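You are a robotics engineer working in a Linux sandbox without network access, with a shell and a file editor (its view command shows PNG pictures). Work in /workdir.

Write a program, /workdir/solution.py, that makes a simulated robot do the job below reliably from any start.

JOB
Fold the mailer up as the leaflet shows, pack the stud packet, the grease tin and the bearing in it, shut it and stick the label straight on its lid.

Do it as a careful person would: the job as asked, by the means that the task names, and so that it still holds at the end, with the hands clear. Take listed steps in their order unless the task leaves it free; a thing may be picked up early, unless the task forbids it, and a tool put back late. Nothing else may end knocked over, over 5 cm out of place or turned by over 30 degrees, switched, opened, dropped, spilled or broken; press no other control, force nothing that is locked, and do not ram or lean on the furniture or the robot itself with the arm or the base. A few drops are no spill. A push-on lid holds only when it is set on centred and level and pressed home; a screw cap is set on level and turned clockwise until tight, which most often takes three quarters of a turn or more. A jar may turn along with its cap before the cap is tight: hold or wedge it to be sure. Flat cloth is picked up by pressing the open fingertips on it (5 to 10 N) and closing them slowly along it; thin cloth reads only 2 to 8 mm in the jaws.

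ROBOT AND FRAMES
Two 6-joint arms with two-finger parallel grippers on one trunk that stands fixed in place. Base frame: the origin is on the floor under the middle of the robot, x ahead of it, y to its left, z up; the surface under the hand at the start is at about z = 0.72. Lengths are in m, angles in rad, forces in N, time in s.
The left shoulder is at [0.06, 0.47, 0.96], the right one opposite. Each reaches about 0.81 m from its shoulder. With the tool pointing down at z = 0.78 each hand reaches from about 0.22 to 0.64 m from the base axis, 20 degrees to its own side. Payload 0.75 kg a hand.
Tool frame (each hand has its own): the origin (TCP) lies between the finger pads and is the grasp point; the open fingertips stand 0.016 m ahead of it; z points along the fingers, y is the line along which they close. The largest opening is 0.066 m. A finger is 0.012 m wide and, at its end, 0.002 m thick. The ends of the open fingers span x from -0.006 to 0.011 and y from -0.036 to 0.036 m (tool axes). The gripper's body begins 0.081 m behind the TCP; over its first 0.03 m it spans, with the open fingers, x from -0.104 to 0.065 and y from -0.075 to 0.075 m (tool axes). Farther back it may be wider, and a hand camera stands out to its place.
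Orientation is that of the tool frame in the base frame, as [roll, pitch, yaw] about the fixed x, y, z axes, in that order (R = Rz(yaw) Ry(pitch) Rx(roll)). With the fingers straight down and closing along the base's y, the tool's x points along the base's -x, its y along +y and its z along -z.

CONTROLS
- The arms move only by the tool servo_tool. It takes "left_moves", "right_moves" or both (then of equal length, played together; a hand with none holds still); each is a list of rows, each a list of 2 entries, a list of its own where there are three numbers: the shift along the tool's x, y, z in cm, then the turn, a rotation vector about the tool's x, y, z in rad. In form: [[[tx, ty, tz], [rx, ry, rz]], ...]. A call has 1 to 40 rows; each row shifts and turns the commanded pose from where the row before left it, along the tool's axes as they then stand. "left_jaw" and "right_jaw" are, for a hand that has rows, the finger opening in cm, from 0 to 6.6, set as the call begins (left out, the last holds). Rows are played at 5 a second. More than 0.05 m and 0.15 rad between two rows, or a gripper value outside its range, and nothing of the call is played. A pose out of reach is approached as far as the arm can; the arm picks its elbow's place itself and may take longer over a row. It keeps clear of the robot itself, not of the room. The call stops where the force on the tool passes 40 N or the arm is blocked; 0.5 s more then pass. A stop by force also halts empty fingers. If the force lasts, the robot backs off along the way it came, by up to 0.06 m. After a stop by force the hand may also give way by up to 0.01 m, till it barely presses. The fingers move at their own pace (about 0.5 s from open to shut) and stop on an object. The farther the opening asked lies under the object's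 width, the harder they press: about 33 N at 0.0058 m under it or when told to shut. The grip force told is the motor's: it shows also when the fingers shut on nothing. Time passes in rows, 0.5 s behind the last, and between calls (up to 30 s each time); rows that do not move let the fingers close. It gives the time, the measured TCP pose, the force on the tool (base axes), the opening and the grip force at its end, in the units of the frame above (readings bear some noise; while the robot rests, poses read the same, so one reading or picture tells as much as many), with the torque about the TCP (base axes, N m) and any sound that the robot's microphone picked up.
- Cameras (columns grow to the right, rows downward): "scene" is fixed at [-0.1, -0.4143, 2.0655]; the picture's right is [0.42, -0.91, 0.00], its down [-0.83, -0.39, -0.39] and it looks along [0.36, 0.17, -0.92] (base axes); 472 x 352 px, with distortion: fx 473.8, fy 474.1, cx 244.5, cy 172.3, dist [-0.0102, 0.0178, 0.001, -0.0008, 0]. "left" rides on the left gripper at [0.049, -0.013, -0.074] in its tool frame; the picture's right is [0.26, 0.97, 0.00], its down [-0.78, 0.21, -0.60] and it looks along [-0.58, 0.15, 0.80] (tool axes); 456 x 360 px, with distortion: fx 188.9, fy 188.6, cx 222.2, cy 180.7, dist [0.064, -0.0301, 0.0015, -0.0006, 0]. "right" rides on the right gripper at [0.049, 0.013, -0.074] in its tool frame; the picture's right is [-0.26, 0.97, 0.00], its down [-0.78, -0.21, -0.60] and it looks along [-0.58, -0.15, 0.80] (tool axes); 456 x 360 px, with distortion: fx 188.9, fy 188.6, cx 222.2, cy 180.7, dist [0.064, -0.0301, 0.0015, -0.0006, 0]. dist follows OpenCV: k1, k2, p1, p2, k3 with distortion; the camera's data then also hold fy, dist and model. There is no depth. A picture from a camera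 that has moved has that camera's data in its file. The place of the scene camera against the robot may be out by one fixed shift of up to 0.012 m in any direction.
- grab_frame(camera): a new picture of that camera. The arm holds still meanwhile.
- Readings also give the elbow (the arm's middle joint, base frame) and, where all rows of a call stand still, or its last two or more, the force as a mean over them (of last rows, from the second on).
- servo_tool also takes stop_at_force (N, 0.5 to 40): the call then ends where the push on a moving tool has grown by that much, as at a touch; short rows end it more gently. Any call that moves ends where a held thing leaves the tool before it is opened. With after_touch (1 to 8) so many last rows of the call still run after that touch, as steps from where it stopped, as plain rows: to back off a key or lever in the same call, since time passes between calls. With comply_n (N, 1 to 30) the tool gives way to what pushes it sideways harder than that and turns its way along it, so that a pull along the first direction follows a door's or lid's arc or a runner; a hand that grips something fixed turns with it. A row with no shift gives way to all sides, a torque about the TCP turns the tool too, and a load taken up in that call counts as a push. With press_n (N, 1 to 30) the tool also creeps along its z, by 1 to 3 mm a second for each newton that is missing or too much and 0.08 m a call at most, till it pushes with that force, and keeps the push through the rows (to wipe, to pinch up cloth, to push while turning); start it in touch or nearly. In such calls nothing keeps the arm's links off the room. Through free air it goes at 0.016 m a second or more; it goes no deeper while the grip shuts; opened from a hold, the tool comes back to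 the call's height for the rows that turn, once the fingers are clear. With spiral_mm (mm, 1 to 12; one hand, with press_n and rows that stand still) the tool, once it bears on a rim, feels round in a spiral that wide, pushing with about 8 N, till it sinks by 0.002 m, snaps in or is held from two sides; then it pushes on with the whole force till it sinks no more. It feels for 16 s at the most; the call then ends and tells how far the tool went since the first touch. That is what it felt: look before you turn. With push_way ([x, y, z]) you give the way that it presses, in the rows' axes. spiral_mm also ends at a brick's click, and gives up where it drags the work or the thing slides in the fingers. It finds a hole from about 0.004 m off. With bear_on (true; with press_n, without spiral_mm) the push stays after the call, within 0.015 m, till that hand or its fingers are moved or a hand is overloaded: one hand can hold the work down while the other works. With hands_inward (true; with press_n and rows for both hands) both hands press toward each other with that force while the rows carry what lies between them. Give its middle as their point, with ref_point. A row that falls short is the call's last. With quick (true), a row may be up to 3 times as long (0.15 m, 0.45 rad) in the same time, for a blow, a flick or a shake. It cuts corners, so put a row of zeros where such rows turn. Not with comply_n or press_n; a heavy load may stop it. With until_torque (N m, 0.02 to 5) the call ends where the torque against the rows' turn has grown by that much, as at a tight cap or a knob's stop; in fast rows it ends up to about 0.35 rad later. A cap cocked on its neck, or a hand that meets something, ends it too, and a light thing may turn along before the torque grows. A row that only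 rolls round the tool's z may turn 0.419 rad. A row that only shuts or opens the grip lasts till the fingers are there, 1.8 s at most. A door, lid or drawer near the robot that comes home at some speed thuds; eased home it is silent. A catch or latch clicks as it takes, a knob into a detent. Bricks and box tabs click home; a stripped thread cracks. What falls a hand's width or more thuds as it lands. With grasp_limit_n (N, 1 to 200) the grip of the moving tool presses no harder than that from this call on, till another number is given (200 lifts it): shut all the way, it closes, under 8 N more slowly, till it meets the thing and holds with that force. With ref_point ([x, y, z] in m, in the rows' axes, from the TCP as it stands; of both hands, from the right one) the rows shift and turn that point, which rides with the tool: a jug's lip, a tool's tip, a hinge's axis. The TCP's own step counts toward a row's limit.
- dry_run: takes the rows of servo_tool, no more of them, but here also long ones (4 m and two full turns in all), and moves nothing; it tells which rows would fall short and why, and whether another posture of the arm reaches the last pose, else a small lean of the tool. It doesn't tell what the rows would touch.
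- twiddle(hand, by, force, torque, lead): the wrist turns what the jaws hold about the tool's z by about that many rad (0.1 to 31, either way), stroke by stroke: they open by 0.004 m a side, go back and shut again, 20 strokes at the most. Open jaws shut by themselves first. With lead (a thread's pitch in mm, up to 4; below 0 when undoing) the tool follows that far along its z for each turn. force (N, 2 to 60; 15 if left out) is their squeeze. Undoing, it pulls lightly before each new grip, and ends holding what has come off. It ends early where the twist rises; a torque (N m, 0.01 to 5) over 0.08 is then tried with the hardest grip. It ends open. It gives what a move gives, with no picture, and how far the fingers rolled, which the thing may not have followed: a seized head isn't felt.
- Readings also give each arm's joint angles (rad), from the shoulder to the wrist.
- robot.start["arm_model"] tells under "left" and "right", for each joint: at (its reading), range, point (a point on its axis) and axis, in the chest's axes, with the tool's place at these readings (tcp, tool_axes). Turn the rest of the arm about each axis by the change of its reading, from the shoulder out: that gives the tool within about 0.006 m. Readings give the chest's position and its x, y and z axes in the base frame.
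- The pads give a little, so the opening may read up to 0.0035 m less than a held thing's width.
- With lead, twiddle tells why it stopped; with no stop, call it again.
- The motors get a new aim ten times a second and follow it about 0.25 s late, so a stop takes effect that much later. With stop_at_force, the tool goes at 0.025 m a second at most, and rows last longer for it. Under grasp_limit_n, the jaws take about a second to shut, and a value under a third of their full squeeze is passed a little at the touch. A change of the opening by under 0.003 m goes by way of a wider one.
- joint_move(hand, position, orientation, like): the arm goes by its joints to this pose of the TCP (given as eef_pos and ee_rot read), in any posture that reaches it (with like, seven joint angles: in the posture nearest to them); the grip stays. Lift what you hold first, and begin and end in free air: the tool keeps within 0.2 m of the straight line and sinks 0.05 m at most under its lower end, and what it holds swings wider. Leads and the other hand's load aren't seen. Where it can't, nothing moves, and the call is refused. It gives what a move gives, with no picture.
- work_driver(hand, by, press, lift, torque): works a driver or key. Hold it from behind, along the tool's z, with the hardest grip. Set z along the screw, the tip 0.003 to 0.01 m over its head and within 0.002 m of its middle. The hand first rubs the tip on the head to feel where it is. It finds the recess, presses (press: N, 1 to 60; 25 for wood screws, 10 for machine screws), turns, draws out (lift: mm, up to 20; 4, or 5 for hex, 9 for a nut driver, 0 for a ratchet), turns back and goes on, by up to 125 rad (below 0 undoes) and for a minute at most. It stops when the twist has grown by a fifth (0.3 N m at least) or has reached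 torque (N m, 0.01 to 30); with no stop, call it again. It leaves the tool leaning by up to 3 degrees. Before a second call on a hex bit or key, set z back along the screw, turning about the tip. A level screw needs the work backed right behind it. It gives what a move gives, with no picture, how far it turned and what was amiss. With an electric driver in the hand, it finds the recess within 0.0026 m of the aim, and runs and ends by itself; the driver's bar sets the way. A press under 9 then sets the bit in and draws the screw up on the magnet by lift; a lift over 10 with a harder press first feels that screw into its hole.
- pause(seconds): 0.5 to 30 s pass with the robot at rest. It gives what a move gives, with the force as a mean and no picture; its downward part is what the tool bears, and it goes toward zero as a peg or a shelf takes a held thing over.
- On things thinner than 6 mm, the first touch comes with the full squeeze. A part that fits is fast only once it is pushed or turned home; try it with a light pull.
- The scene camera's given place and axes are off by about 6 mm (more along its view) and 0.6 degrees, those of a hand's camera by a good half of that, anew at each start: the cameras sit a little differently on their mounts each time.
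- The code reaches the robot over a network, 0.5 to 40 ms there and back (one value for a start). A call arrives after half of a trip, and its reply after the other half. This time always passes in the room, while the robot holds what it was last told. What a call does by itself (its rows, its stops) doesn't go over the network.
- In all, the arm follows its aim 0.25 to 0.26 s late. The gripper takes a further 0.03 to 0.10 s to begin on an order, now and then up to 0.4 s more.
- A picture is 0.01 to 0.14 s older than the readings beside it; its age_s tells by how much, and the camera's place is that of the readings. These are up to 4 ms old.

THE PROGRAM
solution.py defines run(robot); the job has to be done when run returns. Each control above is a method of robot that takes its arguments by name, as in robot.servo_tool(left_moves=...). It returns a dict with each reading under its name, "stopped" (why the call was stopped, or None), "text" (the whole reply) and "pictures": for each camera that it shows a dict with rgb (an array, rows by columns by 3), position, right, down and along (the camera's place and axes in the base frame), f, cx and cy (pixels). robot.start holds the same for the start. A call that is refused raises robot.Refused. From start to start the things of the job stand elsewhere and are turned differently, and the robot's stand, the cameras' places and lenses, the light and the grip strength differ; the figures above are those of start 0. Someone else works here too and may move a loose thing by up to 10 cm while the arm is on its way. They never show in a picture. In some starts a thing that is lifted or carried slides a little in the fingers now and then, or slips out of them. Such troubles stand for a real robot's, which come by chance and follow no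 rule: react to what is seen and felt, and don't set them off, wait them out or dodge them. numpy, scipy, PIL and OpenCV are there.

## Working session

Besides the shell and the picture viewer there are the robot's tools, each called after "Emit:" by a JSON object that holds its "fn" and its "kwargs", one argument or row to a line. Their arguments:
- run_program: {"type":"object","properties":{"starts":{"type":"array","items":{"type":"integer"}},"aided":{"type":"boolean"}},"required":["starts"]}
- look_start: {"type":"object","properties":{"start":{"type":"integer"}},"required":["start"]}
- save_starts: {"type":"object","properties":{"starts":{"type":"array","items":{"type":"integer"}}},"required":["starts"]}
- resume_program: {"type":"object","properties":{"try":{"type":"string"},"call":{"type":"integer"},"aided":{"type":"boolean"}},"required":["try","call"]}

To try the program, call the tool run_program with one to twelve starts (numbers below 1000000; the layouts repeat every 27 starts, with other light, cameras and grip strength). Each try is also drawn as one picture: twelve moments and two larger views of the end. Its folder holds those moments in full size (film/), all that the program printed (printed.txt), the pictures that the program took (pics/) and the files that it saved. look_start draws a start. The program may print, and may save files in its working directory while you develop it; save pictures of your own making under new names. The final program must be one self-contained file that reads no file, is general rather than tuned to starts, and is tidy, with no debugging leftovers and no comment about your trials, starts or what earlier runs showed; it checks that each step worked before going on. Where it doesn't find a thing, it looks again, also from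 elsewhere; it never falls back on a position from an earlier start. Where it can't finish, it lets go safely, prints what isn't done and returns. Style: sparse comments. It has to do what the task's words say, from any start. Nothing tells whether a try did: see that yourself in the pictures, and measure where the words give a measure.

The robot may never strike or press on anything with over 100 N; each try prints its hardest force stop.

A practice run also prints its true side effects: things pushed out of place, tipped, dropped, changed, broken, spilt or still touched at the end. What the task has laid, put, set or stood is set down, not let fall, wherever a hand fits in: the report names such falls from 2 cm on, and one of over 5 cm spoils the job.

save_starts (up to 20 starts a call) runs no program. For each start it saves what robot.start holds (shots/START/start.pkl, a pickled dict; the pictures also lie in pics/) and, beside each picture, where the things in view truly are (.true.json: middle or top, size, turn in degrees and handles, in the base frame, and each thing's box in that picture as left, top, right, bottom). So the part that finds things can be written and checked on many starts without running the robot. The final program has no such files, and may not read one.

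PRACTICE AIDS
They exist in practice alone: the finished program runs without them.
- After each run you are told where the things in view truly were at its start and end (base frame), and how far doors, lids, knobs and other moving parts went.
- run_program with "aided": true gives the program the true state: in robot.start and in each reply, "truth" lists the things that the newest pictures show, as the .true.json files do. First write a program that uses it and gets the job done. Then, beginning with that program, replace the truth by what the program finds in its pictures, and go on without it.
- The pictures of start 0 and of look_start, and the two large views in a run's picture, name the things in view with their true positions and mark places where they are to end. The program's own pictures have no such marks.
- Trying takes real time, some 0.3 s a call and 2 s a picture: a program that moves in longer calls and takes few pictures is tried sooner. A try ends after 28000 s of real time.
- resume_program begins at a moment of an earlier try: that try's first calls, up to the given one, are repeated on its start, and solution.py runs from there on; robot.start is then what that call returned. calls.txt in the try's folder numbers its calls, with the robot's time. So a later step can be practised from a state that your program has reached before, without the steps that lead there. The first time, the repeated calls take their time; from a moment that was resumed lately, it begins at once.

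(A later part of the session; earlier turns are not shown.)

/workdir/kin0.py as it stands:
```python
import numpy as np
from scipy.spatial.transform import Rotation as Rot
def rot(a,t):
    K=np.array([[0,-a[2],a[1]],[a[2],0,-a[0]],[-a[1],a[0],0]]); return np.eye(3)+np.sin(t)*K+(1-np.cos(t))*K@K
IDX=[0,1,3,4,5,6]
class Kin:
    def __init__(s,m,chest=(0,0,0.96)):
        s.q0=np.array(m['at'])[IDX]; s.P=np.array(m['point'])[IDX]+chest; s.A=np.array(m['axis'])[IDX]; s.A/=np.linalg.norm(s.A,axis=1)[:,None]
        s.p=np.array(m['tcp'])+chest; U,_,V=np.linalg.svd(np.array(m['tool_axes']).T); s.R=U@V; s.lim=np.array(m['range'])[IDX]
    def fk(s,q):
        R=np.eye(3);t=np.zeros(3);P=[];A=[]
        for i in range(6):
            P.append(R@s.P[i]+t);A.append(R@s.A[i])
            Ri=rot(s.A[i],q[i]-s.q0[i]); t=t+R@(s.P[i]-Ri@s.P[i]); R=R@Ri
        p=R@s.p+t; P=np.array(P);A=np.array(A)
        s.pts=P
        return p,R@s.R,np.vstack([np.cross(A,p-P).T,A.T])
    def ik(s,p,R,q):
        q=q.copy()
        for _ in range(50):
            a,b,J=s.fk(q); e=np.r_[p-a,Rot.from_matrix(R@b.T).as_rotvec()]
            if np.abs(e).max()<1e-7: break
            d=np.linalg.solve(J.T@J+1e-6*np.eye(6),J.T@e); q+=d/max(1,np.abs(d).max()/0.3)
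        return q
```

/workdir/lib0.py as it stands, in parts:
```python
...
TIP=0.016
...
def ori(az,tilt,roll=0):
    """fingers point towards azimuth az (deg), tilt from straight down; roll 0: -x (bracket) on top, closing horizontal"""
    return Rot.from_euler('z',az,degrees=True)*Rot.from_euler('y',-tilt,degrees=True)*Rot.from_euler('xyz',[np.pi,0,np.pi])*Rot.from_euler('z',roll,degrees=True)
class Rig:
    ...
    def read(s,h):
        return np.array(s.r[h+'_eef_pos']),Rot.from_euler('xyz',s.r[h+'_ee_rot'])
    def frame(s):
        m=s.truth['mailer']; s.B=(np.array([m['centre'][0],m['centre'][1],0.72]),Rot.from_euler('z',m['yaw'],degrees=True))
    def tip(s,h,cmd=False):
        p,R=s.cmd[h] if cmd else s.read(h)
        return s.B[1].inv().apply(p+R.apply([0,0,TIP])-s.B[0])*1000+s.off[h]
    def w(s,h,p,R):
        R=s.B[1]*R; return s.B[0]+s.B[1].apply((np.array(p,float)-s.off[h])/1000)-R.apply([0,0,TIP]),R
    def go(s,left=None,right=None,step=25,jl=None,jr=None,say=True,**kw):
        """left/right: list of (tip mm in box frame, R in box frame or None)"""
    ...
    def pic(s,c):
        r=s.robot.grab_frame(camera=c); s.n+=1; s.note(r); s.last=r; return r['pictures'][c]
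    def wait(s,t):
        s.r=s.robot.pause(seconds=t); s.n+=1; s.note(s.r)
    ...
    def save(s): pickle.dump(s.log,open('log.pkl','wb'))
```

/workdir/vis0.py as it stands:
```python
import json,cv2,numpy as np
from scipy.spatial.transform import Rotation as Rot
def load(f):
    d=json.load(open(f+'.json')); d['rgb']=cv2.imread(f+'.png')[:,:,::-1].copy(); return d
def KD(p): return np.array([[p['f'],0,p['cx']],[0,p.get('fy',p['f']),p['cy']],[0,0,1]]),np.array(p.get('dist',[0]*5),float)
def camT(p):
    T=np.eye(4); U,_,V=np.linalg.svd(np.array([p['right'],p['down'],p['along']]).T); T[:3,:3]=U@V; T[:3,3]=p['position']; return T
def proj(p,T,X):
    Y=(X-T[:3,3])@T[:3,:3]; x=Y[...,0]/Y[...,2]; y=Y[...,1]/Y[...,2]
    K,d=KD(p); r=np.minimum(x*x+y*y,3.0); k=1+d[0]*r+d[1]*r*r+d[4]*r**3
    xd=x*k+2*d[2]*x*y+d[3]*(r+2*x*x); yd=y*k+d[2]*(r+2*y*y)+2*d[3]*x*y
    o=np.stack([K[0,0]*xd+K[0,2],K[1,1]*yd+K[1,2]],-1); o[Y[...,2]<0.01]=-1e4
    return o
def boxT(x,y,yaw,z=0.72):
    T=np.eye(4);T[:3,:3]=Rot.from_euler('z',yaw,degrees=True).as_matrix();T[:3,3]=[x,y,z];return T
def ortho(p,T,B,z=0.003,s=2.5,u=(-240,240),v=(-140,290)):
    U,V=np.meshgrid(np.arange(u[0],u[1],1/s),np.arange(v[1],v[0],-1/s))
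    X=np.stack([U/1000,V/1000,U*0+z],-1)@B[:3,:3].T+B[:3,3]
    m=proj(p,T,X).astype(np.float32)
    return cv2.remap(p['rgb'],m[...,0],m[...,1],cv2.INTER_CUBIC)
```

```bash
cd /workdir; cat >> lib0.py <<'EOF'
    def sync(s,h,p,R):
        p,R=s.w(h,p,R)
        s.r=s.robot.joint_move(hand=h,position=p.tolist(),orientation=R.as_euler('xyz').tolist()); s.n+=1; s.cmd[h]=(p,R)
        s.log.append(({h:(s.cmd[h][0],s.cmd[h][1].as_matrix()) for h in H},{a:b for a,b in s.r.items() if a!='text'}))
        print('sync',h,s.r['time'],s.tip(h,1),s.tip(h),s.r['stopped'])
EOF
cat > solution.py <<'EOF'
import sys; sys.path.insert(0,'/workdir')
from lib0 import *
from kin0 import *
def run(robot):
    sys.stdout=open('out.txt','w',buffering=1)
    g=Rig(robot); g.frame(); rng=np.random.default_rng(1)
    K={h:Kin(robot.start['arm_model'][h]) for h in H}
    g.sync('left',(-150,40,150),ori(20,15)); g.sync('right',(150,40,150),ori(160,15))
    q0={h:K[h].ik(g.cmd[h][0],g.cmd[h][1].as_matrix(),np.array(g.r[h+'_joint angles'])[IDX]) for h in H}
    def at(h,q):
        p,R,_=K[h].fk(q); R=Rot.from_matrix(R)
        return g.B[1].inv().apply(p+R.apply([0,0,TIP])-g.B[0])*1000,g.B[1].inv()*R
    S=np.array([1,1,-1,1,1,1])
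    for d in (30,40,45,45,45,40,35,30,25,20,10,0,-10,-10,-5,0,5,10,15,20,30,100,100,0,0):
        g.go(**{h:at(h,q0[h]+S*d/1000) for h in H},step=10)
    g.wait(5);g.go(**{h:at(h,q0[h]) for h in H},step=10)
    pickle.dump(g.log,open('log1.pkl','wb'))
    pics=[]
    for k in range(16):
        t={}
        for h,s in (('left',-1),('right',1)):
            for _ in range(100):
                p=(s*rng.uniform(130,190),rng.uniform(-20,160),rng.uniform(50,170)); R=ori(90+s*rng.uniform(40,140),rng.uniform(0,45),rng.uniform(-70,70))
                P,RR=g.w(h,p,R); q=K[h].ik(P,RR.as_matrix(),q0[h])
                if abs(q[3])<1.2 and q[4]>0.35 and q[2]>0.5 and abs(q[5])<2.8 and np.linalg.norm(K[h].fk(q)[0]-P)<1e-4: break
            t[h]=(p,R)
        g.go(**t)
        for h in H: pics.append((h,g.pic(h),g.log[-1]))
    pickle.dump(pics,open('pics.pkl','wb'))
    g.save()
EOF
```

```text
(no output)
```

Emit:
{"fn": "run_program", "kwargs": {
  "starts": [2,6],
  "aided": true
}}

```text
start 2: the program ran to its end; ended at 69 s after 77 calls; force stops 0; side effects: none; picture: runs/007_start2/film.png
truly, at the start (base frame, m): mailer middle [0.304, -0.015, 0.721], turned -96.0 degrees; stud packet middle [0.252, 0.296, 0.728], turned -146.0 degrees; mailer inside top [0.308, -0.015, 0.723], turned -96.0 degrees; grease tin middle [0.475, 0.259, 0.728], turned -122.0 degrees; bearing middle [0.42, 0.137, 0.728], turned 145.0 degrees; label middle [0.411, -0.496, 0.795], turned -84.0 degrees; mailer right back ear middle [0.373, -0.131, 0.721], turned to 0.0 degrees (shut 90.0, open 0.0); mailer right lid wing middle [0.455, -0.131, 0.721], turned to 0.0 degrees (shut 90.0, open 0.0); mailer right wall top middle [0.288, -0.167, 0.721], turned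 to -0.0 degrees (shut 90.0, open 0.0); mailer right inner wall middle [0.284, -0.2, 0.721], turned to -0.0 degrees (shut 90.0, open 0.0); mailer right outer wall middle [0.291, -0.133, 0.721], turned to -0.0 degrees (shut 90.0, open 0.0); mailer back wall middle [0.386, -0.024, 0.721], turned to -0.0 degrees (shut 90.0, open 0.0); mailer left inner wall middle [0.324, 0.17, 0.721], turned to -0.0 degrees (shut 90.0, open 0.0); mailer lid middle [0.466, -0.032, 0.721], turned to -0.0 degrees (shut 90.0, open 0.0); mailer left wall top middle [0.321, 0.137, 0.721], turned to -0.0 degrees (shut 90.0, open 0.0); mailer right front ear middle [0.213, -0.113, 0.721], turned to -0.0 degrees (shut 90.0, open 0.0)
truly, at the end (base frame, m): mailer middle [0.304, -0.015, 0.721], turned -96.0 degrees; stud packet middle [0.252, 0.296, 0.728], turned -146.0 degrees; mailer inside top [0.308, -0.015, 0.723], turned -96.0 degrees; grease tin middle [0.475, 0.259, 0.728], turned -122.0 degrees; bearing middle [0.42, 0.137, 0.728], turned 145.0 degrees; label middle [0.411, -0.496, 0.795], turned -84.0 degrees; mailer left back ear middle [0.396, 0.083, 0.721], turned to 0.0 degrees (shut 90.0, open 0.0); mailer right wall top middle [0.288, -0.167, 0.721], turned to -0.0 degrees (shut 90.0, open 0.0); mailer right outer wall middle [0.291, -0.133, 0.721], turned to -0.0 degrees (shut 90.0, open 0.0); mailer right inner wall middle [0.284, -0.2, 0.721], turned to -0.0 degrees (shut 90.0, open 0.0); mailer left wall top middle [0.321, 0.137, 0.721], turned to -0.0 degrees (shut 90.0, open 0.0); mailer left outer wall middle [0.317, 0.103, 0.721], turned to -0.0 degrees (shut 90.0, open 0.0); mailer left inner wall middle [0.324, 0.17, 0.721], turned to -0.0 degrees (shut 90.0, open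 0.0); mailer right back ear middle [0.373, -0.131, 0.721], turned to 0.0 degrees (shut 90.0, open 0.0); mailer left lid wing middle [0.476, 0.066, 0.721], turned to 0.0 degrees (shut 90.0, open 0.0); mailer right front ear middle [0.213, -0.113, 0.721], turned to -0.0 degrees (shut 90.0, open 0.0)
truly, parts that move: mailer right back ear turns from 90 (shut) to 0 (open) degrees: 0 at the start, 0 to 0 on the way, 0 at the end; mailer right lid wing turns from 90 (shut) to 0 (open) degrees: 0 at the start, 0 to 0 on the way, 0 at the end; mailer right wall top turns from 90 (shut) to 0 (open) degrees: -0 at the start, -0 to -0 on the way, -0 at the end; mailer right inner wall turns from 90 (shut) to 0 (open) degrees: -0 at the start, -0 to -0 on the way, -0 at the end; mailer right outer wall turns from 90 (shut) to 0 (open) degrees: -0 at the start, -0 to -0 on the way, -0 at the end; mailer back wall turns from 90 (shut) to 0 (open) degrees: -0 at the start, -0 to -0 on the way, -0 at the end; mailer left inner wall turns from 90 (shut) to 0 (open) degrees: -0 at the start, -0 to -0 on the way, -0 at the end; mailer lid turns from 90 (shut) to 0 (open) degrees: -0 at the start, -0 to -0 on the way, -0 at the end

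start 6: the program ran to its end; ended at 73 s after 77 calls; force stops 0; side effects: none; picture: runs/007_start6/film.png
truly, at the start (base frame, m): mailer middle [0.312, -0.102, 0.721], turned -86.0 degrees; stud packet middle [0.523, 0.162, 0.728], turned -160.0 degrees; mailer inside top [0.316, -0.101, 0.723], turned -86.0 degrees; grease tin middle [0.499, 0.242, 0.728], turned 135.0 degrees; bearing middle [0.362, 0.25, 0.728], turned -27.0 degrees; label middle [0.251, -0.509, 0.795], turned -72.0 degrees; mailer right outer wall middle [0.321, -0.22, 0.721], turned to -0.0 degrees (shut 90.0, open 0.0); mailer right back ear middle [0.401, -0.203, 0.721], turned to 0.0 degrees (shut 90.0, open 0.0); mailer right wall top middle [0.324, -0.254, 0.721], turned to -0.0 degrees (shut 90.0, open 0.0); mailer right inner wall middle [0.327, -0.287, 0.721], turned to -0.0 degrees (shut 90.0, open 0.0); mailer right front ear middle [0.24, -0.215, 0.721], turned to -0.0 degrees (shut 90.0, open 0.0); mailer back wall middle [0.394, -0.095, 0.721], turned to -0.0 degrees (shut 90.0, open 0.0); mailer right lid wing middle [0.482, -0.188, 0.721], turned to 0.0 degrees (shut 90.0, open 0.0); mailer left inner wall middle [0.298, 0.083, 0.721], turned to -0.0 degrees (shut 90.0, open 0.0); mailer left wall top middle [0.3, 0.051, 0.721], turned to -0.0 degrees (shut 90.0, open 0.0); mailer front wall middle [0.231, -0.108, 0.721], turned to 0.0 degrees (shut 90.0, open 0.0)
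truly, at the end (base frame, m): mailer middle [0.312, -0.102, 0.721], turned -86.0 degrees; stud packet middle [0.523, 0.162, 0.728], turned -160.0 degrees; mailer inside top [0.316, -0.101, 0.723], turned -86.0 degrees; grease tin middle [0.499, 0.242, 0.728], turned 135.0 degrees; bearing middle [0.362, 0.25, 0.728], turned -27.0 degrees; label middle [0.251, -0.509, 0.795], turned -72.0 degrees; mailer right lid wing middle [0.482, -0.188, 0.721], turned to 0.0 degrees (shut 90.0, open 0.0); mailer right back ear middle [0.401, -0.203, 0.721], turned to 0.0 degrees (shut 90.0, open 0.0); mailer left back ear middle [0.384, 0.012, 0.721], turned to 0.0 degrees (shut 90.0, open 0.0); mailer left inner wall middle [0.298, 0.083, 0.721], turned to -0.0 degrees (shut 90.0, open 0.0); mailer left lid wing middle [0.466, 0.01, 0.721], turned to 0.0 degrees (shut 90.0, open 0.0); mailer left wall top middle [0.3, 0.051, 0.721], turned to -0.0 degrees (shut 90.0, open 0.0); mailer left outer wall middle [0.303, 0.017, 0.721], turned to -0.0 degrees (shut 90.0, open 0.0); mailer lid middle [0.474, -0.089, 0.721], turned to -0.0 degrees (shut 90.0, open 0.0); mailer right wall top middle [0.324, -0.254, 0.721], turned to -0.0 degrees (shut 90.0, open 0.0); mailer right outer wall middle [0.321, -0.22, 0.721], turned to -0.0 degrees (shut 90.0, open 0.0)
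truly, parts that move: mailer right outer wall turns from 90 (shut) to 0 (open) degrees: -0 at the start, -0 to -0 on the way, -0 at the end; mailer right back ear turns from 90 (shut) to 0 (open) degrees: 0 at the start, 0 to 0 on the way, 0 at the end; mailer right wall top turns from 90 (shut) to 0 (open) degrees: -0 at the start, -0 to -0 on the way, -0 at the end; mailer right inner wall turns from 90 (shut) to 0 (open) degrees: -0 at the start, -0 to -0 on the way, -0 at the end; mailer right front ear turns from 90 (shut) to 0 (open) degrees: -0 at the start, -0 to -0 on the way, -0 at the end; mailer back wall turns from 90 (shut) to 0 (open) degrees: -0 at the start, -0 to -0 on the way, -0 at the end; mailer right lid wing turns from 90 (shut) to 0 (open) degrees: 0 at the start, 0 to 0 on the way, 0 at the end; mailer left inner wall turns from 90 (shut) to 0 (open) degrees: -0 at the start, -0 to -0 on the way, -0 at the end
```

```bash
cd /workdir; ls runs; grep -h -v "o66.0  $" runs/00[78]*/out.txt | cut -c1-400| head; python3 - <<'EOF'
from kin0 import *
import pickle,glob
np.set_printoptions(suppress=True,precision=1,linewidth=200)
for st in (2,):
  run=sorted(glob.glob(f'runs/*_start{st}'))[-1]
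  s=pickle.load(open(f'shots/{st}/start.pkl','rb'))
  log=pickle.load(open(f'{run}/log1.pkl','rb'))[1:]
  for h in ('left','right'):
    K=Kin(s['arm_model'][h]); q0=None; print(run,h)
    for c,r in log:
        q=np.array(r[h+'_joint angles'])[IDX]; q=K.ik(np.array(r[h+'_eef_pos']),Rot.from_euler('xyz',r[h+'_ee_rot']).as_matrix(),q); p,R,J=K.fk(q)
        qc=K.ik(*c[h],q); tau=-J.T@np.r_[r[h+'_ft_force'],r[h+'_ft_torque']]
        if q0 is None:q0=qc
        print(round((qc-q0)[0]*1000),'c-q',(qc-q)*1000,'tau*10',tau*10)
EOF
```

```text
003_start0
004_start0
005_start22
006_start2
007_start2
007_start6
sync left 1.7 [-150.   40.  150.] [-153.2   40.5  146.4] None
sync right 3.3 [150.  40. 150.] [153.2  39.4 139.5] None
#3 t4 L cmd[-134.5   28.7  145.1] at[-141.2   25.9  137.6] F[-3.9 -2.5  0.2] o66.1 R cmd[138.   27.6 145.8] at[144.7  25.7 138.7] F[ 4.  -1.7  0.3] o65.8  
#4 t5 L cmd[-129.4   24.7  143.5] at[-136.    22.9  136.5] F[-1.6 -2.7  0.1] o66.1 R cmd[134.1  23.4 144.5] at[141.4  22.1 138. ] F[ 3.6 -2.1  0.1] o65.8  
#5 t6 L cmd[-126.9   22.7  142.7] at[-133.6   20.3  135.7] F[-3.4 -3.9 -0.2] o66.1 R cmd[132.1  21.2 143.8] at[138.8  20.2 137.4] F[ 2.9 -1.5  0.4] o65.8  
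#6 t6 L cmd[-126.9   22.7  142.7] at[-133.4   20.3  135.7] F[-3.1 -2.2  0.2] o66.1 R cmd[132.1  21.2 143.8] at[138.6  20.2 137.5] F[ 2.3 -1.7  1.1] o65.8  
#7 t7 L cmd[-126.9   22.7  142.7] at[-133.3   20.3  135.7] F[-3.1 -1.7 -0.5] o66.1 R cmd[132.1  21.2 143.8] at[138.5  20.2 137.5] F[ 2.2 -1.   0.3] o65.8  
#8 t8 L cmd[-129.4   24.7  143.5] at[-132.6   21.2  136. ] F[-0.8 -1.1  0.5] o66.1 R cmd[134.1  23.4 144.5] at[138.   20.8 137.6] F[0.7 0.5 0.9] o65.8  
#9 t9 L cmd[-131.9   26.7  144.3] at[-132.2   23.3  135.8] F[ 1.7  2.4 -0.4] o66.1 R cmd[136.   25.5 145.1] at[137.8  21.5 137.5] F[-0.8  0.8  0.2] o65.8  
#10 t9 L cmd[-134.5   28.7  145.1] at[-134.1   24.4  135.3] F[ 2.2  0.6 -0.6] o66.1 R cmd[138.   27.6 145.8] at[139.1  23.5 137.1] F[-2.  -0.2 -0.2] o65.8  
runs/007_start2 left
0 c-q [ 5.8 -8.5 -0.1  0.3 -5.3 -4. ] tau*10 [ 0.9  8.   5.   0.   0.2 -0. ]
30 c-q [  4.2  -6.6 -13.8   9.4  -3.8   4.3] tau*10 [  4.   -2.6 -14.6   3.1  -7.9   0.5]
40 c-q [  4.8  -5.9 -13.4  10.2  -0.8  -0.9] tau*10 [ -3.9  -1.9 -10.2   0.4  -5.9   0.6]
45 c-q [  6.4  -6.1 -13.4   4.1  -4.4   1.9] tau*10 [ -2.3  -4.9 -18.1   1.9  -9.6   0.8]
45 c-q [  6.1  -6.5 -12.8   4.2  -4.6   1.5] tau*10 [  1.9  -2.  -12.    2.6  -6.6   0.7]
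45 c-q [  5.9  -6.7 -12.4   4.3  -4.7   1.3] tau*10 [  3.8  -4.7 -12.8   3.1  -6.    0.6]
40 c-q [  1.4 -11.7  -7.4  -2.4  -4.6  -1.8] tau*10 [-0.9  0.3 -4.   0.  -3.2 -0.2]
35 c-q [ -3.5 -16.9  -3.5  -2.8   1.3  -7.1] tau*10 [ 3.1  0.3  8.5 -0.5  5.2 -0.8]
30 c-q [ -6.6 -22.3   1.7   0.   -5.2  -3.8] tau*10 [-4.  -0.2  5.9 -2.9  4.2 -1. ]
25 c-q [ -4.3 -26.6   1.7  -2.8  -7.6  -0.7] tau*10 [ 0.1  0.8 10.1 -1.1  5.9 -0.3]
20 c-q [ -3.7 -29.3  -1.   -3.3  -5.    2.5] tau*10 [ 0.2  1.7 17.5 -1.4 10.4 -0.2]
10 c-q [ -4.2 -29.5  -1.8  -7.4  -5.2   2.1] tau*10 [-1.2 -0.7 14.1 -2.5  8.6 -0.7]
0 c-q [ -6.8 -30.1  -2.5  -0.6  -2.5  -5.9] tau*10 [-4.  -1.  15.3 -3.1  9.2 -0.8]
-10 c-q [ -5.  -26.3  -4.5  -4.4  -2.4  -2. ] tau*10 [-3.5  0.7 14.6 -3.3  8.6 -1.1]
-10 c-q [ -4.8 -25.5  -5.4  -2.8  -1.4  -0.9] tau*10 [-0.5 -1.4 12.7 -1.6  8.  -0.4]
-5 c-q [ -0.1 -19.9 -12.4   1.3   0.8   4.5] tau*10 [ 2.8 -2.1  2.7  1.2  2.7  0.4]
0 c-q [  4.1 -14.4 -17.2   7.2   0.6  -2.7] tau*10 [ 2.5 -3.8 -9.3  1.7 -3.8  0.3]
5 c-q [  4.9  -9.8 -16.6   3.3   1.3   4.7] tau*10 [ 2.   1.7 -8.5  2.5 -5.2  1. ]
10 c-q [  4.7  -6.7 -16.    6.8  -0.8   3.1] tau*10 [ -2.6   0.3 -14.1   1.5  -8.9   1. ]
15 c-q [  3.4  -7.6 -14.    8.7  -2.2   1.9] tau*10 [  0.6  -5.2 -15.4   2.2  -7.6   0.7]
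20 c-q [  4.9  -5.4 -19.6   4.3   6.7   5.5] tau*10 [  1.3  -6.2 -16.    2.5  -7.6   0.6]
30 c-q [  7.1  -4.7 -18.5   3.6   2.1  10.6] tau*10 [  1.7  -2.1 -14.5   2.9  -8.1   1. ]
100 c-q [  0.9  -5.  -16.2  11.    0.8  -0.9] tau*10 [ -0.3  -1.4 -13.7   2.5  -7.9   0.7]
100 c-q [  0.6  -6.9 -15.7   3.7   2.1  -2. ] tau*10 [-2.  -1.3 -9.1  0.4 -5.8  0. ]
0 c-q [ -5.2 -30.6  -4.7  -5.    0.5  -1.9] tau*10 [-0.7 -5.  10.1 -2.3  7.5 -1. ]
0 c-q [ -5.  -29.1  -5.9  -5.    0.2  -1.8] tau*10 [-0.2 -7.8 11.8 -2.   9.7 -0.8]
0 c-q [ -5.2 -26.1  -8.8  -2.8   1.3  -3.5] tau*10 [ 1.1 -5.8  5.9 -0.5  5.5 -0.5]
runs/007_start2 right
0 c-q [  4.9 -27.5   3.2  -2.   -7.7  -1.1] tau*10 [-3.1  0.2 13.9 -2.1  7.5 -0.5]
30 c-q [  5.2  -5.8 -16.7   1.8   1.7   2.2] tau*10 [  2.4  -2.2 -14.5   2.7  -7.7   0.9]
40 c-q [  7.2  -1.6 -20.9   1.4   6.4   8.9] tau*10 [ -0.   -2.8 -14.8   1.9  -7.7   0.9]
45 c-q [  7.7  -4.6 -16.1  -0.4   2.2   5.1] tau*10 [  1.3  -1.4 -11.    1.   -6.2  -0.2]
45 c-q [  7.3  -4.8 -15.3  -0.2   1.8   4.5] tau*10 [-0.9  1.7 -7.6  0.2 -5.4  0.2]
45 c-q [  7.2  -5.  -15.   -0.1   1.7   4.3] tau*10 [ 1.4 -1.4 -8.4  1.1 -4.9  0. ]
40 c-q [  2.5 -10.1 -10.1  -5.5   0.3   8.9] tau*10 [ 3.   2.9  1.2  1.  -0.4 -0. ]
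35 c-q [ -2.8 -14.7  -6.4  -7.8   0.3   1.1] tau*10 [ 1.7  1.1  4.  -0.4  1.7 -0.7]
30 c-q [ -7.1 -20.   -1.9   1.7  -2.   -1.1] tau*10 [-5.1  1.   5.4 -1.9  3.   0.1]
25 c-q [ -7.2 -24.2  -0.7   1.7  -2.7  -4.7] tau*10 [ 0.7  2.6 16.1 -0.6  8.3 -0.1]
20 c-q [ -8.  -26.5  -3.3   5.8   0.5  -8.8] tau*10 [ 1.4 -2.2 12.9 -1.   7.9 -0.7]
10 c-q [ -8.4 -29.8   2.2   0.9  -7.6 -11.4] tau*10 [-2.  -0.3 16.3 -1.8  9.3 -0.3]
0 c-q [ -6.2 -27.6   1.6  -1.8  -3.8  -6.1] tau*10 [-3.2 -3.2 12.9 -2.2  8.1 -0.6]
-10 c-q [ -4.6 -25.9  -0.2  -3.7  -2.8  -1.1] tau*10 [ 1.9 -0.5 12.  -0.6  7.2 -0.4]
-10 c-q [ -4.6 -25.4  -0.5  -1.6  -2.4  -0.8] tau*10 [ 3.1 -3.6  9.6  0.5  7.2 -0.1]
-5 c-q [  0.9 -20.5  -5.6   2.1   1.3   2.8] tau*10 [ 0.2 -5.   3.9  0.9  4.3  0.9]
0 c-q [  4.5 -14.8 -12.1  -2.2   4.5  -0. ] tau*10 [-0.5 -1.8  0.5 -0.5  1.  -0.4]
5 c-q [  6.5 -11.  -14.4   0.3   1.9   6.7] tau*10 [  1.4  -4.4 -11.9   1.3  -5.3   0.3]
10 c-q [  7.2  -6.3 -14.5  -2.8  -2.    5.3] tau*10 [  3.1  -0.1 -15.9   2.4  -8.9   0.4]
15 c-q [  7.4  -3.  -18.8   3.7   2.3   7.4] tau*10 [  1.4  -7.3 -16.6   1.8  -7.8   0.6]
20 c-q [  9.4  -2.9 -20.6   0.    5.    5.3] tau*10 [  0.9  -2.3 -16.6   2.   -8.7   0.8]
30 c-q [  8.4  -1.9 -19.9  -1.7   0.    7.8] tau*10 [  3.2  -4.3 -16.2   3.4  -7.7   1.1]
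100 c-q [  7.7  -2.6 -19.9   4.6  -0.6   3.7] tau*10 [  1.5  -3.3 -14.6   2.5  -7.6   0.6]
100 c-q [  7.5  -3.1 -19.    4.6  -0.9   3.5] tau*10 [  0.5  -3.3 -15.    2.8  -7.8   1. ]
0 c-q [ -1.5 -26.5   0.4  -2.9  -6.1  -2.6] tau*10 [-0.4  0.1 14.8 -1.8  8.5 -0.8]
0 c-q [ -1.1 -24.3  -1.9  -1.3  -3.5   0.5] tau*10 [-0.4 -3.4  8.3 -1.   5.7 -0.5]
0 c-q [ -1.  -22.   -4.4   1.5  -2.5  -1.4] tau*10 [-0.4 -3.6  6.8 -0.8  5.  -0.4]
```

```bash
cd /workdir; cat > fitff.py <<'EOF'
from kin0 import *
import pickle,glob
np.set_printoptions(suppress=True,precision=1,linewidth=200)
allX=[[] for _ in range(6)];allY=[[] for _ in range(6)]
for st in (2,6):
  run=f'runs/007_start{st}'
  s=pickle.load(open(f'shots/{st}/start.pkl','rb'))
  log=pickle.load(open(f'{run}/log.pkl','rb'))[-17:]
  for h in ('left','right'):
    K=Kin(s['arm_model'][h]); X=[[] for _ in range(6)];Y=[[] for _ in range(6)]
    for (c0,r0),(c,r) in zip(log,log[1:]):
        q=np.array(r[h+'_joint angles'])[IDX]; qc=K.ik(*c[h],q)
        rv=Rot.from_matrix(c[h][1].T@c0[h][1]).as_rotvec()
        qb=K.ik(c[h][0]*.85+c0[h][0]*.15,c[h][1]@Rot.from_rotvec(rv*.15).as_matrix(),qc)
        p,R,J=K.fk(q); P=K.pts; A=J[3:].T
        for j in range(6):
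            if abs(qc[j]-qb[j])<0.006: continue
            lev=lambda x:np.cross(A[j],x-P[j])[2]
            X[j].append([np.sign(qc[j]-qb[j]),lev(P[2]) if j==1 else 0,lev(P[4]) if j in(1,2) else 0,lev(p) if 0<j<5 else 0]);Y[j].append((qc-q)[j]*1000)
    for j in range(6):
        allX[j]+=X[j];allY[j]+=Y[j]
    print(st,h,*[np.linalg.lstsq(np.array(X[j]),Y[j],rcond=None)[0] for j in (0,1,2)])
for j in range(6):
    c=np.linalg.lstsq(np.array(allX[j]),allY[j],rcond=None)[0]; print(j,c,np.std(np.array(allX[j])@c-allY[j]))
EOF
python3 fitff.py
cat > blank0.py <<'EOF'
from vis0 import *
from scipy.ndimage import map_coordinates, gaussian_filter1d
from scipy.optimize import least_squares
HALF=np.array([(0,-101),(7,-104),(10,-111.4),(85,-111.4),(105,-110),(130,-96),(130,-55),(130,-51.5),(149.3,-51.5),(149.3,-47),(216,-44),(216,-12),(216,12),(216,44),(149.3,47),(149.3,51.5),(130,51.5),(130,55),(130,96),(105,110),(85,111.5),(77,113),(90,117),(105,126),(118,139),(128,154),(128,186),(77,205),(77,212.7),(71,212.7),(71,245),(65,259),(51,265),(0,265)],float)
SKIP={0,1,6,8,11,14,16,20,27,28}
def samples(half,step=5):
    P=[];N=[];I=[];F=[]
    for i,(a,b) in enumerate(zip(HALF,HALF[1:])):
        if i in SKIP: continue
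        n=max(1,int(np.linalg.norm(b-a)/step)); a,b=half[i],half[i+1]; t=(b-a)/np.linalg.norm(b-a)
        for k in range(n):
            f=(k+.5)/n
            for s in (1,-1): P.append((a+(b-a)*f)*[s,1]);N.append([t[1]*s,-t[0]]);I.append(i)
    return np.array(P)/1000,np.array(N),np.array(I)
def apply(T,x):
    D=np.eye(4);D[:3,:3]=Rot.from_rotvec(x[3:]).as_matrix();D[:3,3]=x[:3];return T@D
def measure(p,T,half,w):
    P,N,I=samples(half)
    z=np.where(((T[:2,3]-P)*N).sum(1)>0,0,0.003); X=np.c_[P,z]
    u=proj(p,T,X); t=proj(p,T,X+np.c_[-N[:,1],N[:,0],z*0]*.001)-u; n=np.c_[t[:,1],-t[:,0]]; n/=np.linalg.norm(n,axis=1)[:,None]+1e-9
    n*=np.sign(((proj(p,T,X+np.c_[N,z*0]*.001)-u)*n).sum(1))[:,None]
    s=np.arange(-w-7,w+7.1,.5); g=u[:,None]+n[:,None]*s[None,:,None]
    c=[map_coordinates(p['rgb'][...,k].astype(float),[g[...,1],g[...,0]],order=1) for k in range(3)]
    blue=(c[2]>1.35*c[0]+8); tab=(c[0]>c[2]*1.05)&(c[0]>70)
    d=gaussian_filter1d(c[0],1.5,axis=1,order=1)
    ok=(np.roll(blue,6,1)|np.roll(blue,12,1))&np.roll(tab,-6,1); ok[:,:14]=0;ok[:,-14:]=0
    k=np.argmax(d*ok,1); r=np.arange(len(k)); k=np.clip(k,1,len(s)-2)
    a,b,e=d[r,k-1],d[r,k],d[r,k+1]; good=ok[r,k]&(b>3)&(b>=a)&(b>=e)
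    off=s[k]+.5*.5*(a-e)/(a-2*b+e-1e-9)
    return good,z,u+n*off[:,None],n
def fit(p,T,half=HALF,ws=(25,15,8,4,3)):
    T0=T;x=np.zeros(6);P,N,I=samples(half)
    for w in ws:
        good,z,m,n=measure(p,T,half,w); X=np.c_[P,z][good]
        f=lambda x:np.r_[((proj(p,apply(T0,x),X)-m[good])*n[good]).sum(1),x/np.r_[[.02]*3,[.1]*3]]
        r=least_squares(f,x,loss='cauchy',f_scale=max(.4,w/8)); x=r.x; T=apply(T0,x)
    return T,x,(good,z,m,n),np.median(np.abs(r.fun[:-6])) if good.any() else 9,np.sqrt(np.diag(np.linalg.inv(r.jac.T@r.jac)))
EOF
python3 - <<'EOF'
from blank0 import *
import pickle
np.set_printoptions(suppress=True,precision=1,linewidth=200)
data=[]
for st,B in ((2,boxT(.304,-.015,-96.1)),(6,boxT(.3122,-.1018,-85.6))):
  for h,p,l in pickle.load(open(f'runs/007_start{st}/pics.pkl','rb')):
    T,x,M,e,sd=fit(p,np.linalg.inv(B)@camT(p))
    if M[0].sum()>40 and e<.6: data.append([st,B,h,p,l,T,M])
print(len(data))
half=HALF.copy()
for it in range(4):
    def f(v):
        P=samples(v.reshape(-1,2))[0]
        return np.concatenate([((proj(d[3],d[5],np.c_[P,d[6][1]][d[6][0]])-d[6][2][d[6][0]])*d[6][3][d[6][0]]).sum(1) for d in data]+[(v-HALF.ravel())*.3])
    half=least_squares(f,half.ravel(),loss='cauchy',f_scale=.5,max_nfev=6).x.reshape(-1,2)
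    es=[]
    for d in data: d[5],_,d[6],e,_=fit(d[3],d[5],half,(4,3)); es.append(e)
    print(np.mean(es))
print(np.round(half,1).tolist())
pickle.dump((half,data),open('cal007.pkl','wb'))
for st,B,h,p,l,T,M in sorted(data,key=lambda d:(d[0],d[2]))[::2]:
    D=np.linalg.inv(camT(p))@B@T; print(st,h,M[0].sum(),D[:3,3]*1000,np.degrees(Rot.from_matrix(D[:3,:3]).as_rotvec()))
EOF
```

```text
2 left [5.8 0.  0.  0. ] [ 13.7  48.2 -19.6  39.7] [  6.9   0.   56.1 -17.2]
2 right [5.6 0.  0.  0. ] [  9.4 -85.9  79.3  -4.6] [  9.4   0.  103.3 -50.4]
6 left [3.6 0.  0.  0. ] [13.7 -1.6 23.5 15.2] [ 9.5 -0.  47.7  1.4]
6 right [5.6 0.  0.  0. ] [ 11.2  49.8 -13.9  35.7] [  9.7  -0.   52.6 -18.2]
0 [5.2 0.  0.  0. ] 2.9520702630744515
1 [ 12.  -18.1  33.   15.7] 3.250666020300952
2 [ 9.   0.  34.3  6.5] 3.8811032614832772
3 [ 3.5  0.   0.  53.2] 5.234479259935384
4 [  4.    0.    0.  -21.6] 3.79873913293562
5 [6.9 0.  0.  0. ] 6.383124437422997
64
0.16665029778146506
0.14596443254000163
0.12584257012212305
0.11150194123931562
[[0.0, -101.0], [7.0, -104.0], [10.0, -111.6], [76.9, -111.5], [107.7, -107.5], [131.0, -94.3], [130.9, -55.0], [130.0, -52.8], [149.3, -53.0], [149.4, -49.0], [215.1, -45.6], [215.0, -12.0], [215.2, 12.0], [214.8, 44.5], [149.2, 47.8], [149.3, 51.7], [130.0, 51.8], [131.1, 55.0], [131.3, 93.3], [107.0, 107.5], [84.9, 109.1], [76.8, 114.2], [90.0, 116.8], [102.8, 125.0], [116.5, 139.2], [128.0, 156.0], [128.0, 185.6], [76.8, 204.1], [77.0, 212.7], [71.7, 212.7], [71.5, 247.4], [65.7, 259.0], [53.3, 265.0], [-0.0, 265.0]]
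2 left 188 [-1.   3.1  7.6] [-2.2 -1.8  4.2]
2 left 208 [1.1 3.1 7.1] [-1.7 -1.2  4. ]
2 left 224 [-0.4  3.5  7.9] [-2.2 -1.8  4.3]
2 left 188 [-0.4  2.4  6.6] [-2.3 -1.7  4. ]
2 left 158 [-0.8  2.6  6.7] [-2.2 -2.4  2.8]
2 left 136 [1.6 4.7 8.5] [-1.3 -1.   4.2]
2 left 192 [-1.8  0.9  7. ] [-2.5 -2.3  3.3]
2 left 208 [-0.   3.6  6.9] [-1.9 -1.4  4.6]
2 right 167 [ 0.8  3.6 -0.4] [ 0.8 -1.1  0.7]
2 right 150 [ 1.9  3.5 -1.1] [ 0.9 -1.7  0.5]
2 right 173 [1.1 3.2 1. ] [ 0.1 -0.3  1.1]
2 right 222 [0.6 2.6 0.4] [ 0.5 -0.5  0.9]
2 right 180 [ 1.9  1.4 -0.6] [ 0.9 -1.4  0.6]
2 right 170 [ 1.   2.3 -0.7] [ 0.8 -1.3  0.5]
2 right 214 [0.3 1.4 0.6] [ 0.6 -0.5  0.9]
2 right 153 [ 1.   2.3 -0. ] [ 0.1 -1.8  0.1]
6 left 189 [13.5 -3.3 -4.4] [ 1.4 -4.4  1. ]
6 left 134 [ 8.9 -6.8 -3.1] [-2.  -4.5  1.4]
6 left 181 [14.7  0.3 -1.4] [ 2.1 -4.   1.8]
6 left 154 [18.6  1.7  4.6] [ 1.3 -0.1  5.1]
6 left 163 [19.  -3.4 -2.2] [ 2.9 -2.3  3.1]
6 left 192 [10.6 -6.4 -1.6] [-2.2 -4.3  1.1]
6 left 103 [ 8.4 -5.  -4. ] [-1.8 -4.7  1.3]
6 left 229 [13.7 -3.5  0.4] [-0.1 -4.8  1. ]
6 right 179 [-2.   3.2  7.3] [ 2.   3.1 -5.7]
6 right 179 [-2.  -4.4  6.2] [ 1.3  2.7 -6.3]
6 right 193 [-6.   4.5  7.5] [ 2.8  4.1 -4.3]
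6 right 191 [-0.5 -0.5  7.1] [-0.1  3.2 -6.5]
6 right 205 [-1.3 -1.5  8. ] [ 1.6  4.8 -5.1]
6 right 147 [-6.6  4.1  8.8] [ 1.7  4.9 -5. ]
6 right 107 [-1.7 -6.4  3.5] [-0.4  2.3 -6.7]
6 right 145 [-1.1  1.   7.4] [ 1.9  3.8 -5.8]
```

```bash
cd /workdir; cat > fiterr.py <<'EOF'
from blank0 import *
from kin0 import *
import pickle
np.set_printoptions(suppress=True,precision=1,linewidth=200)
half,data=pickle.load(open('cal007.pkl','rb'))
def H4(p,R): T=np.eye(4);T[:3,:3]=R;T[:3,3]=p;return T
for st in (2,6):
  s=pickle.load(open(f'shots/{st}/start.pkl','rb'))
  for h in ('left','right'):
    K=Kin(s['arm_model'][h]); D=[];qp=None
    for d in data:
        if d[0]!=st or d[2]!=h: continue
        r=d[4][1]; Tt=H4(r[h+'_eef_pos'],Rot.from_euler('xyz',r[h+'_ee_rot']).as_matrix())
        q=K.ik(Tt[:3,3],Tt[:3,:3],np.array(r[h+'_joint angles'])[IDX]); p,R,J=K.fk(q); P=K.pts;A=J[3:].T
        com=p+R@[-.012,0,-.11]
        g=np.array([-np.cross(A[j],(com if j>2 else P[4])-P[j])[2] for j in range(6)])
        D.append((q,np.linalg.inv(Tt)@camT(d[3]),d[1]@d[5],g,np.sign(q-qp) if qp is not None else 0*q)); qp=q
    def res(x,use):
        o=[]
        for q,C,T,g,dr in D:
            dq=x[:6]+use[0]*x[12:18]*np.sign(g)*(np.arange(6)>0)+use[1]*x[18:24]*g/np.array([1,.4,.3,.1,.1,.012])+use[2]*x[24:30]*dr
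            p,R,_=K.fk(q+dq); M=apply(H4(p,R)@C,x[6:12]); Ci=np.linalg.inv(C); E=np.linalg.inv(M@Ci)@T@Ci
            o.append(np.r_[R@E[:3,3]*1000,np.degrees(Rot.from_matrix(E[:3,:3]).as_rotvec())*3])
        return np.array(o)
    for use in ((0,0,0),(1,0,0),(0,1,0),(1,1,0),(1,1,1)):
        r=least_squares(lambda x:np.r_[res(x,use).ravel(),x/np.r_[[.05]*6,[.004]*3,[.01]*3,[.03]*18]],np.zeros(30),loss='soft_l1')
        print(st,h,use,'rms',np.sqrt((res(r.x,use)**2).mean(0))/[1,1,1,3,3,3])
    x=r.x*1000; print('   off',x[:6],'cam',x[6:12],'back',x[12:18],'flex',x[18:24],'dir',x[24:])
EOF
python3 fiterr.py
```

```text
2 left (0, 0, 0) rms [0.7 1.1 0.7 0.1 0.2 0.1]
2 left (1, 0, 0) rms [0.6 1.1 0.6 0.1 0.2 0.1]
2 left (0, 1, 0) rms [0.6 0.9 0.6 0.1 0.2 0.1]
2 left (1, 1, 0) rms [0.6 0.9 0.6 0.1 0.2 0.1]
2 left (1, 1, 1) rms [0.6 0.9 0.6 0.1 0.2 0.1]
   off [ -3.3 -13.4   3.8  29.4 -20.  -93.2] cam [-2.   0.5  7.1 -7.1  0.4  3.3] back [-0.  -4.7  1.4 -9.6 -0.5 -0.1] flex [ 0.   2.9 14.3 15.1 -2.6  1.3] dir [ 0.1  0.1 -0.9  0.8 -1.4 -0.5]
2 right (0, 0, 0) rms [0.6 0.5 0.9 0.2 0.2 0. ]
2 right (1, 0, 0) rms [0.6 0.5 0.9 0.1 0.2 0. ]
2 right (0, 1, 0) rms [0.5 0.5 0.8 0.2 0.2 0.1]
2 right (1, 1, 0) rms [0.5 0.4 0.8 0.2 0.2 0.1]
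2 right (1, 1, 1) rms [0.5 0.4 0.8 0.2 0.2 0.1]
   off [  6.   11.4  -9.2 -14.1  11.5  33.5] cam [-1.   2.4 -1.4  0.3 -7.8 -3. ] back [-0.   4.  -3.3  0.7 -0.  -0.1] flex [-0.  -9.   4.7 -6.1  2.2  1.2] dir [-0.2 -0.4 -0.8 -0.3 -0.5  0.2]
6 left (0, 0, 0) rms [0.9 2.5 1.7 0.2 0.3 0.2]
6 left (1, 0, 0) rms [0.8 2.4 1.7 0.2 0.3 0.2]
6 left (0, 1, 0) rms [0.7 2.  1.2 0.2 0.4 0.2]
6 left (1, 1, 0) rms [0.7 2.  1.2 0.2 0.4 0.2]
6 left (1, 1, 1) rms [0.7 1.6 1.3 0.2 0.4 0.2]
   off [ -8.9  30.7 -13.6 -21.   64.8 -59.2] cam [ 7.5 -0.6 -2.6 -4.  -2.5 -1.1] back [ 0.   9.9 -4.8 -0.7  0.4  2.6] flex [  0.  -11.6 -22.9 -17.    7.8  -5.4] dir [-2.1 -0.1  0.5 -1.6  0.6 -1.7]
6 right (0, 0, 0) rms [0.8 1.  0.8 0.3 0.1 0.1]
6 right (1, 0, 0) rms [0.8 0.9 0.8 0.3 0.1 0.1]
6 right (0, 1, 0) rms [0.6 0.9 0.8 0.3 0.2 0.1]
6 right (1, 1, 0) rms [0.6 0.9 0.8 0.3 0.2 0.1]
6 right (1, 1, 1) rms [0.7 0.8 0.8 0.3 0.2 0.1]
   off [ 28.5   3.7  -6.9 -41.9  -3.6 -50.3] cam [-0.5 -1.9  4.5 -2.7 -0.6 -2.1] back [ 0.   1.3 -2.5 12.5 -0.7 -0.8] flex [ 0.  -5.1 12.5 -4.7  8.5  5.6] dir [ 0.8  0.6 -0.3 -1.2  0.9  1. ]
```

```bash
cd /workdir; python3 - <<'EOF'
s=open('fiterr.py').read()
s=s.replace("p,R,_=K.fk(q+dq); M=","p,R,J=K.fk(q+dq); P=K.pts; p=p+use[3]*(x[30:33])+use[4]*(x[33]*(P[2]-P[1])+x[34]*(P[4]-P[2]))/.3; Q=Rot.from_rotvec(np.r_[x[35:37],0]*use[5]).as_matrix(); p=P[1]+Q@(p-P[1]); R=Q@R; M=")
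s=s.replace("((0,0,0),(1,0,0),(0,1,0),(1,1,0),(1,1,1))","((0,0,0,1,0,0),(0,0,0,0,1,0),(0,0,0,0,0,1),(0,0,0,1,0,1),(0,0,0,1,1,1),(1,1,0,1,1,1))").replace("[.03]*18]],np.zeros(30)","[.01]*18,[.01]*5,[.02]*2]],np.zeros(37)").replace("'dir',x[24:]","'base',x[30:]")
open('fiterr2.py','w').write(s)
EOF
python3 fiterr2.py
```

```text
2 left (0, 0, 0, 1, 0, 0) rms [0.6 0.5 0.8 0.1 0.2 0.1]
2 left (0, 0, 0, 0, 1, 0) rms [0.4 0.6 0.6 0.1 0.1 0.1]
2 left (0, 0, 0, 0, 0, 1) rms [0.7 1.  0.6 0.1 0.1 0.1]
2 left (0, 0, 0, 1, 0, 1) rms [0.5 0.5 0.8 0.1 0.1 0.1]
2 left (0, 0, 0, 1, 1, 1) rms [0.2 0.5 0.6 0.1 0.1 0.1]
2 left (1, 1, 0, 1, 1, 1) rms [0.2 0.5 0.6 0.1 0.1 0.1]
   off [ -7.9 -13.3  -0.1  23.9 -15.1 -90.1] cam [-1.   2.9  4.7 -6.2 -0.8  2. ] back [-0.  -0.5 -0.  -0.9  0.2 -0.4] flex [-0.   3.   0.8 -0.9 -0.5  0.7] base [-2.4 -2.2 -1.4 -4.1 -1.4 -3.2  8.1]
2 right (0, 0, 0, 1, 0, 0) rms [0.5 0.3 0.8 0.1 0.2 0. ]
2 right (0, 0, 0, 0, 1, 0) rms [0.6 0.4 0.8 0.2 0.2 0. ]
2 right (0, 0, 0, 0, 0, 1) rms [0.6 0.4 0.9 0.2 0.2 0. ]
2 right (0, 0, 0, 1, 0, 1) rms [0.5 0.3 0.8 0.1 0.2 0. ]
2 right (0, 0, 0, 1, 1, 1) rms [0.3 0.3 0.7 0.1 0.2 0. ]
2 right (1, 1, 0, 1, 1, 1) rms [0.3 0.3 0.7 0.1 0.2 0. ]
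   off [  3.6  -4.1  -1.5 -12.1  12.8  30.9] cam [-1.   3.1 -3.  -0.9 -6.7 -2.5] back [ 0.  -0.2 -0.1  0.1 -0.1 -0.1] flex [ 0.   0.4  2.8 -0.7 -0.2 -0.5] base [ 2.9  3.9 -0.9 -2.3 -0.4 -3.2  0.2]
6 left (0, 0, 0, 1, 0, 0) rms [0.7 0.5 0.9 0.1 0.1 0.1]
6 left (0, 0, 0, 0, 1, 0) rms [1.8 1.1 1.1 0.1 0.2 0.1]
6 left (0, 0, 0, 0, 0, 1) rms [1.  2.  1.3 0.2 0.5 0.2]
6 left (0, 0, 0, 1, 0, 1) rms [0.6 0.4 0.8 0.1 0.2 0.1]
6 left (0, 0, 0, 1, 1, 1) rms [0.4 0.5 0.8 0.1 0.2 0.1]
6 left (1, 1, 0, 1, 1, 1) rms [0.4 0.4 0.8 0.1 0.1 0.1]
   off [  5.2  -8.7   7.3  -8.8  53.5 -54.5] cam [ 6.8 -1.3 -2.  -6.5  0.7  1.1] back [-0.  -0.3  0.3 -0.5  0.6  0.2] flex [-0.   3.6  2.3  0.3  3.1 -0.8] base [14.1 -3.8  0.1 -2.9  0.2  3.2 -4.1]
6 right (0, 0, 0, 1, 0, 0) rms [0.7 0.7 0.8 0.3 0.1 0.1]
6 right (0, 0, 0, 0, 1, 0) rms [0.6 0.8 0.8 0.3 0.2 0.1]
6 right (0, 0, 0, 0, 0, 1) rms [0.7 1.  0.8 0.2 0.1 0.1]
6 right (0, 0, 0, 1, 0, 1) rms [0.6 0.6 0.7 0.2 0.1 0.1]
6 right (0, 0, 0, 1, 1, 1) rms [0.4 0.6 0.7 0.2 0.1 0.1]
6 right (1, 1, 0, 1, 1, 1) rms [0.3 0.6 0.7 0.2 0.1 0.1]
   off [ 17.8  -7.3  -9.2 -47.5   3.  -61.8] cam [-1.  -0.1  1.9 -3.9  1.1 -0.8] back [-0.  -0.3 -0.4  1.4 -0.6 -0.9] flex [ 0.   0.7  2.3 -0.8 -1.5  1.3] base [ -2.    4.5  -0.9  -3.6  -0.5 -10.8   5.7]
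```

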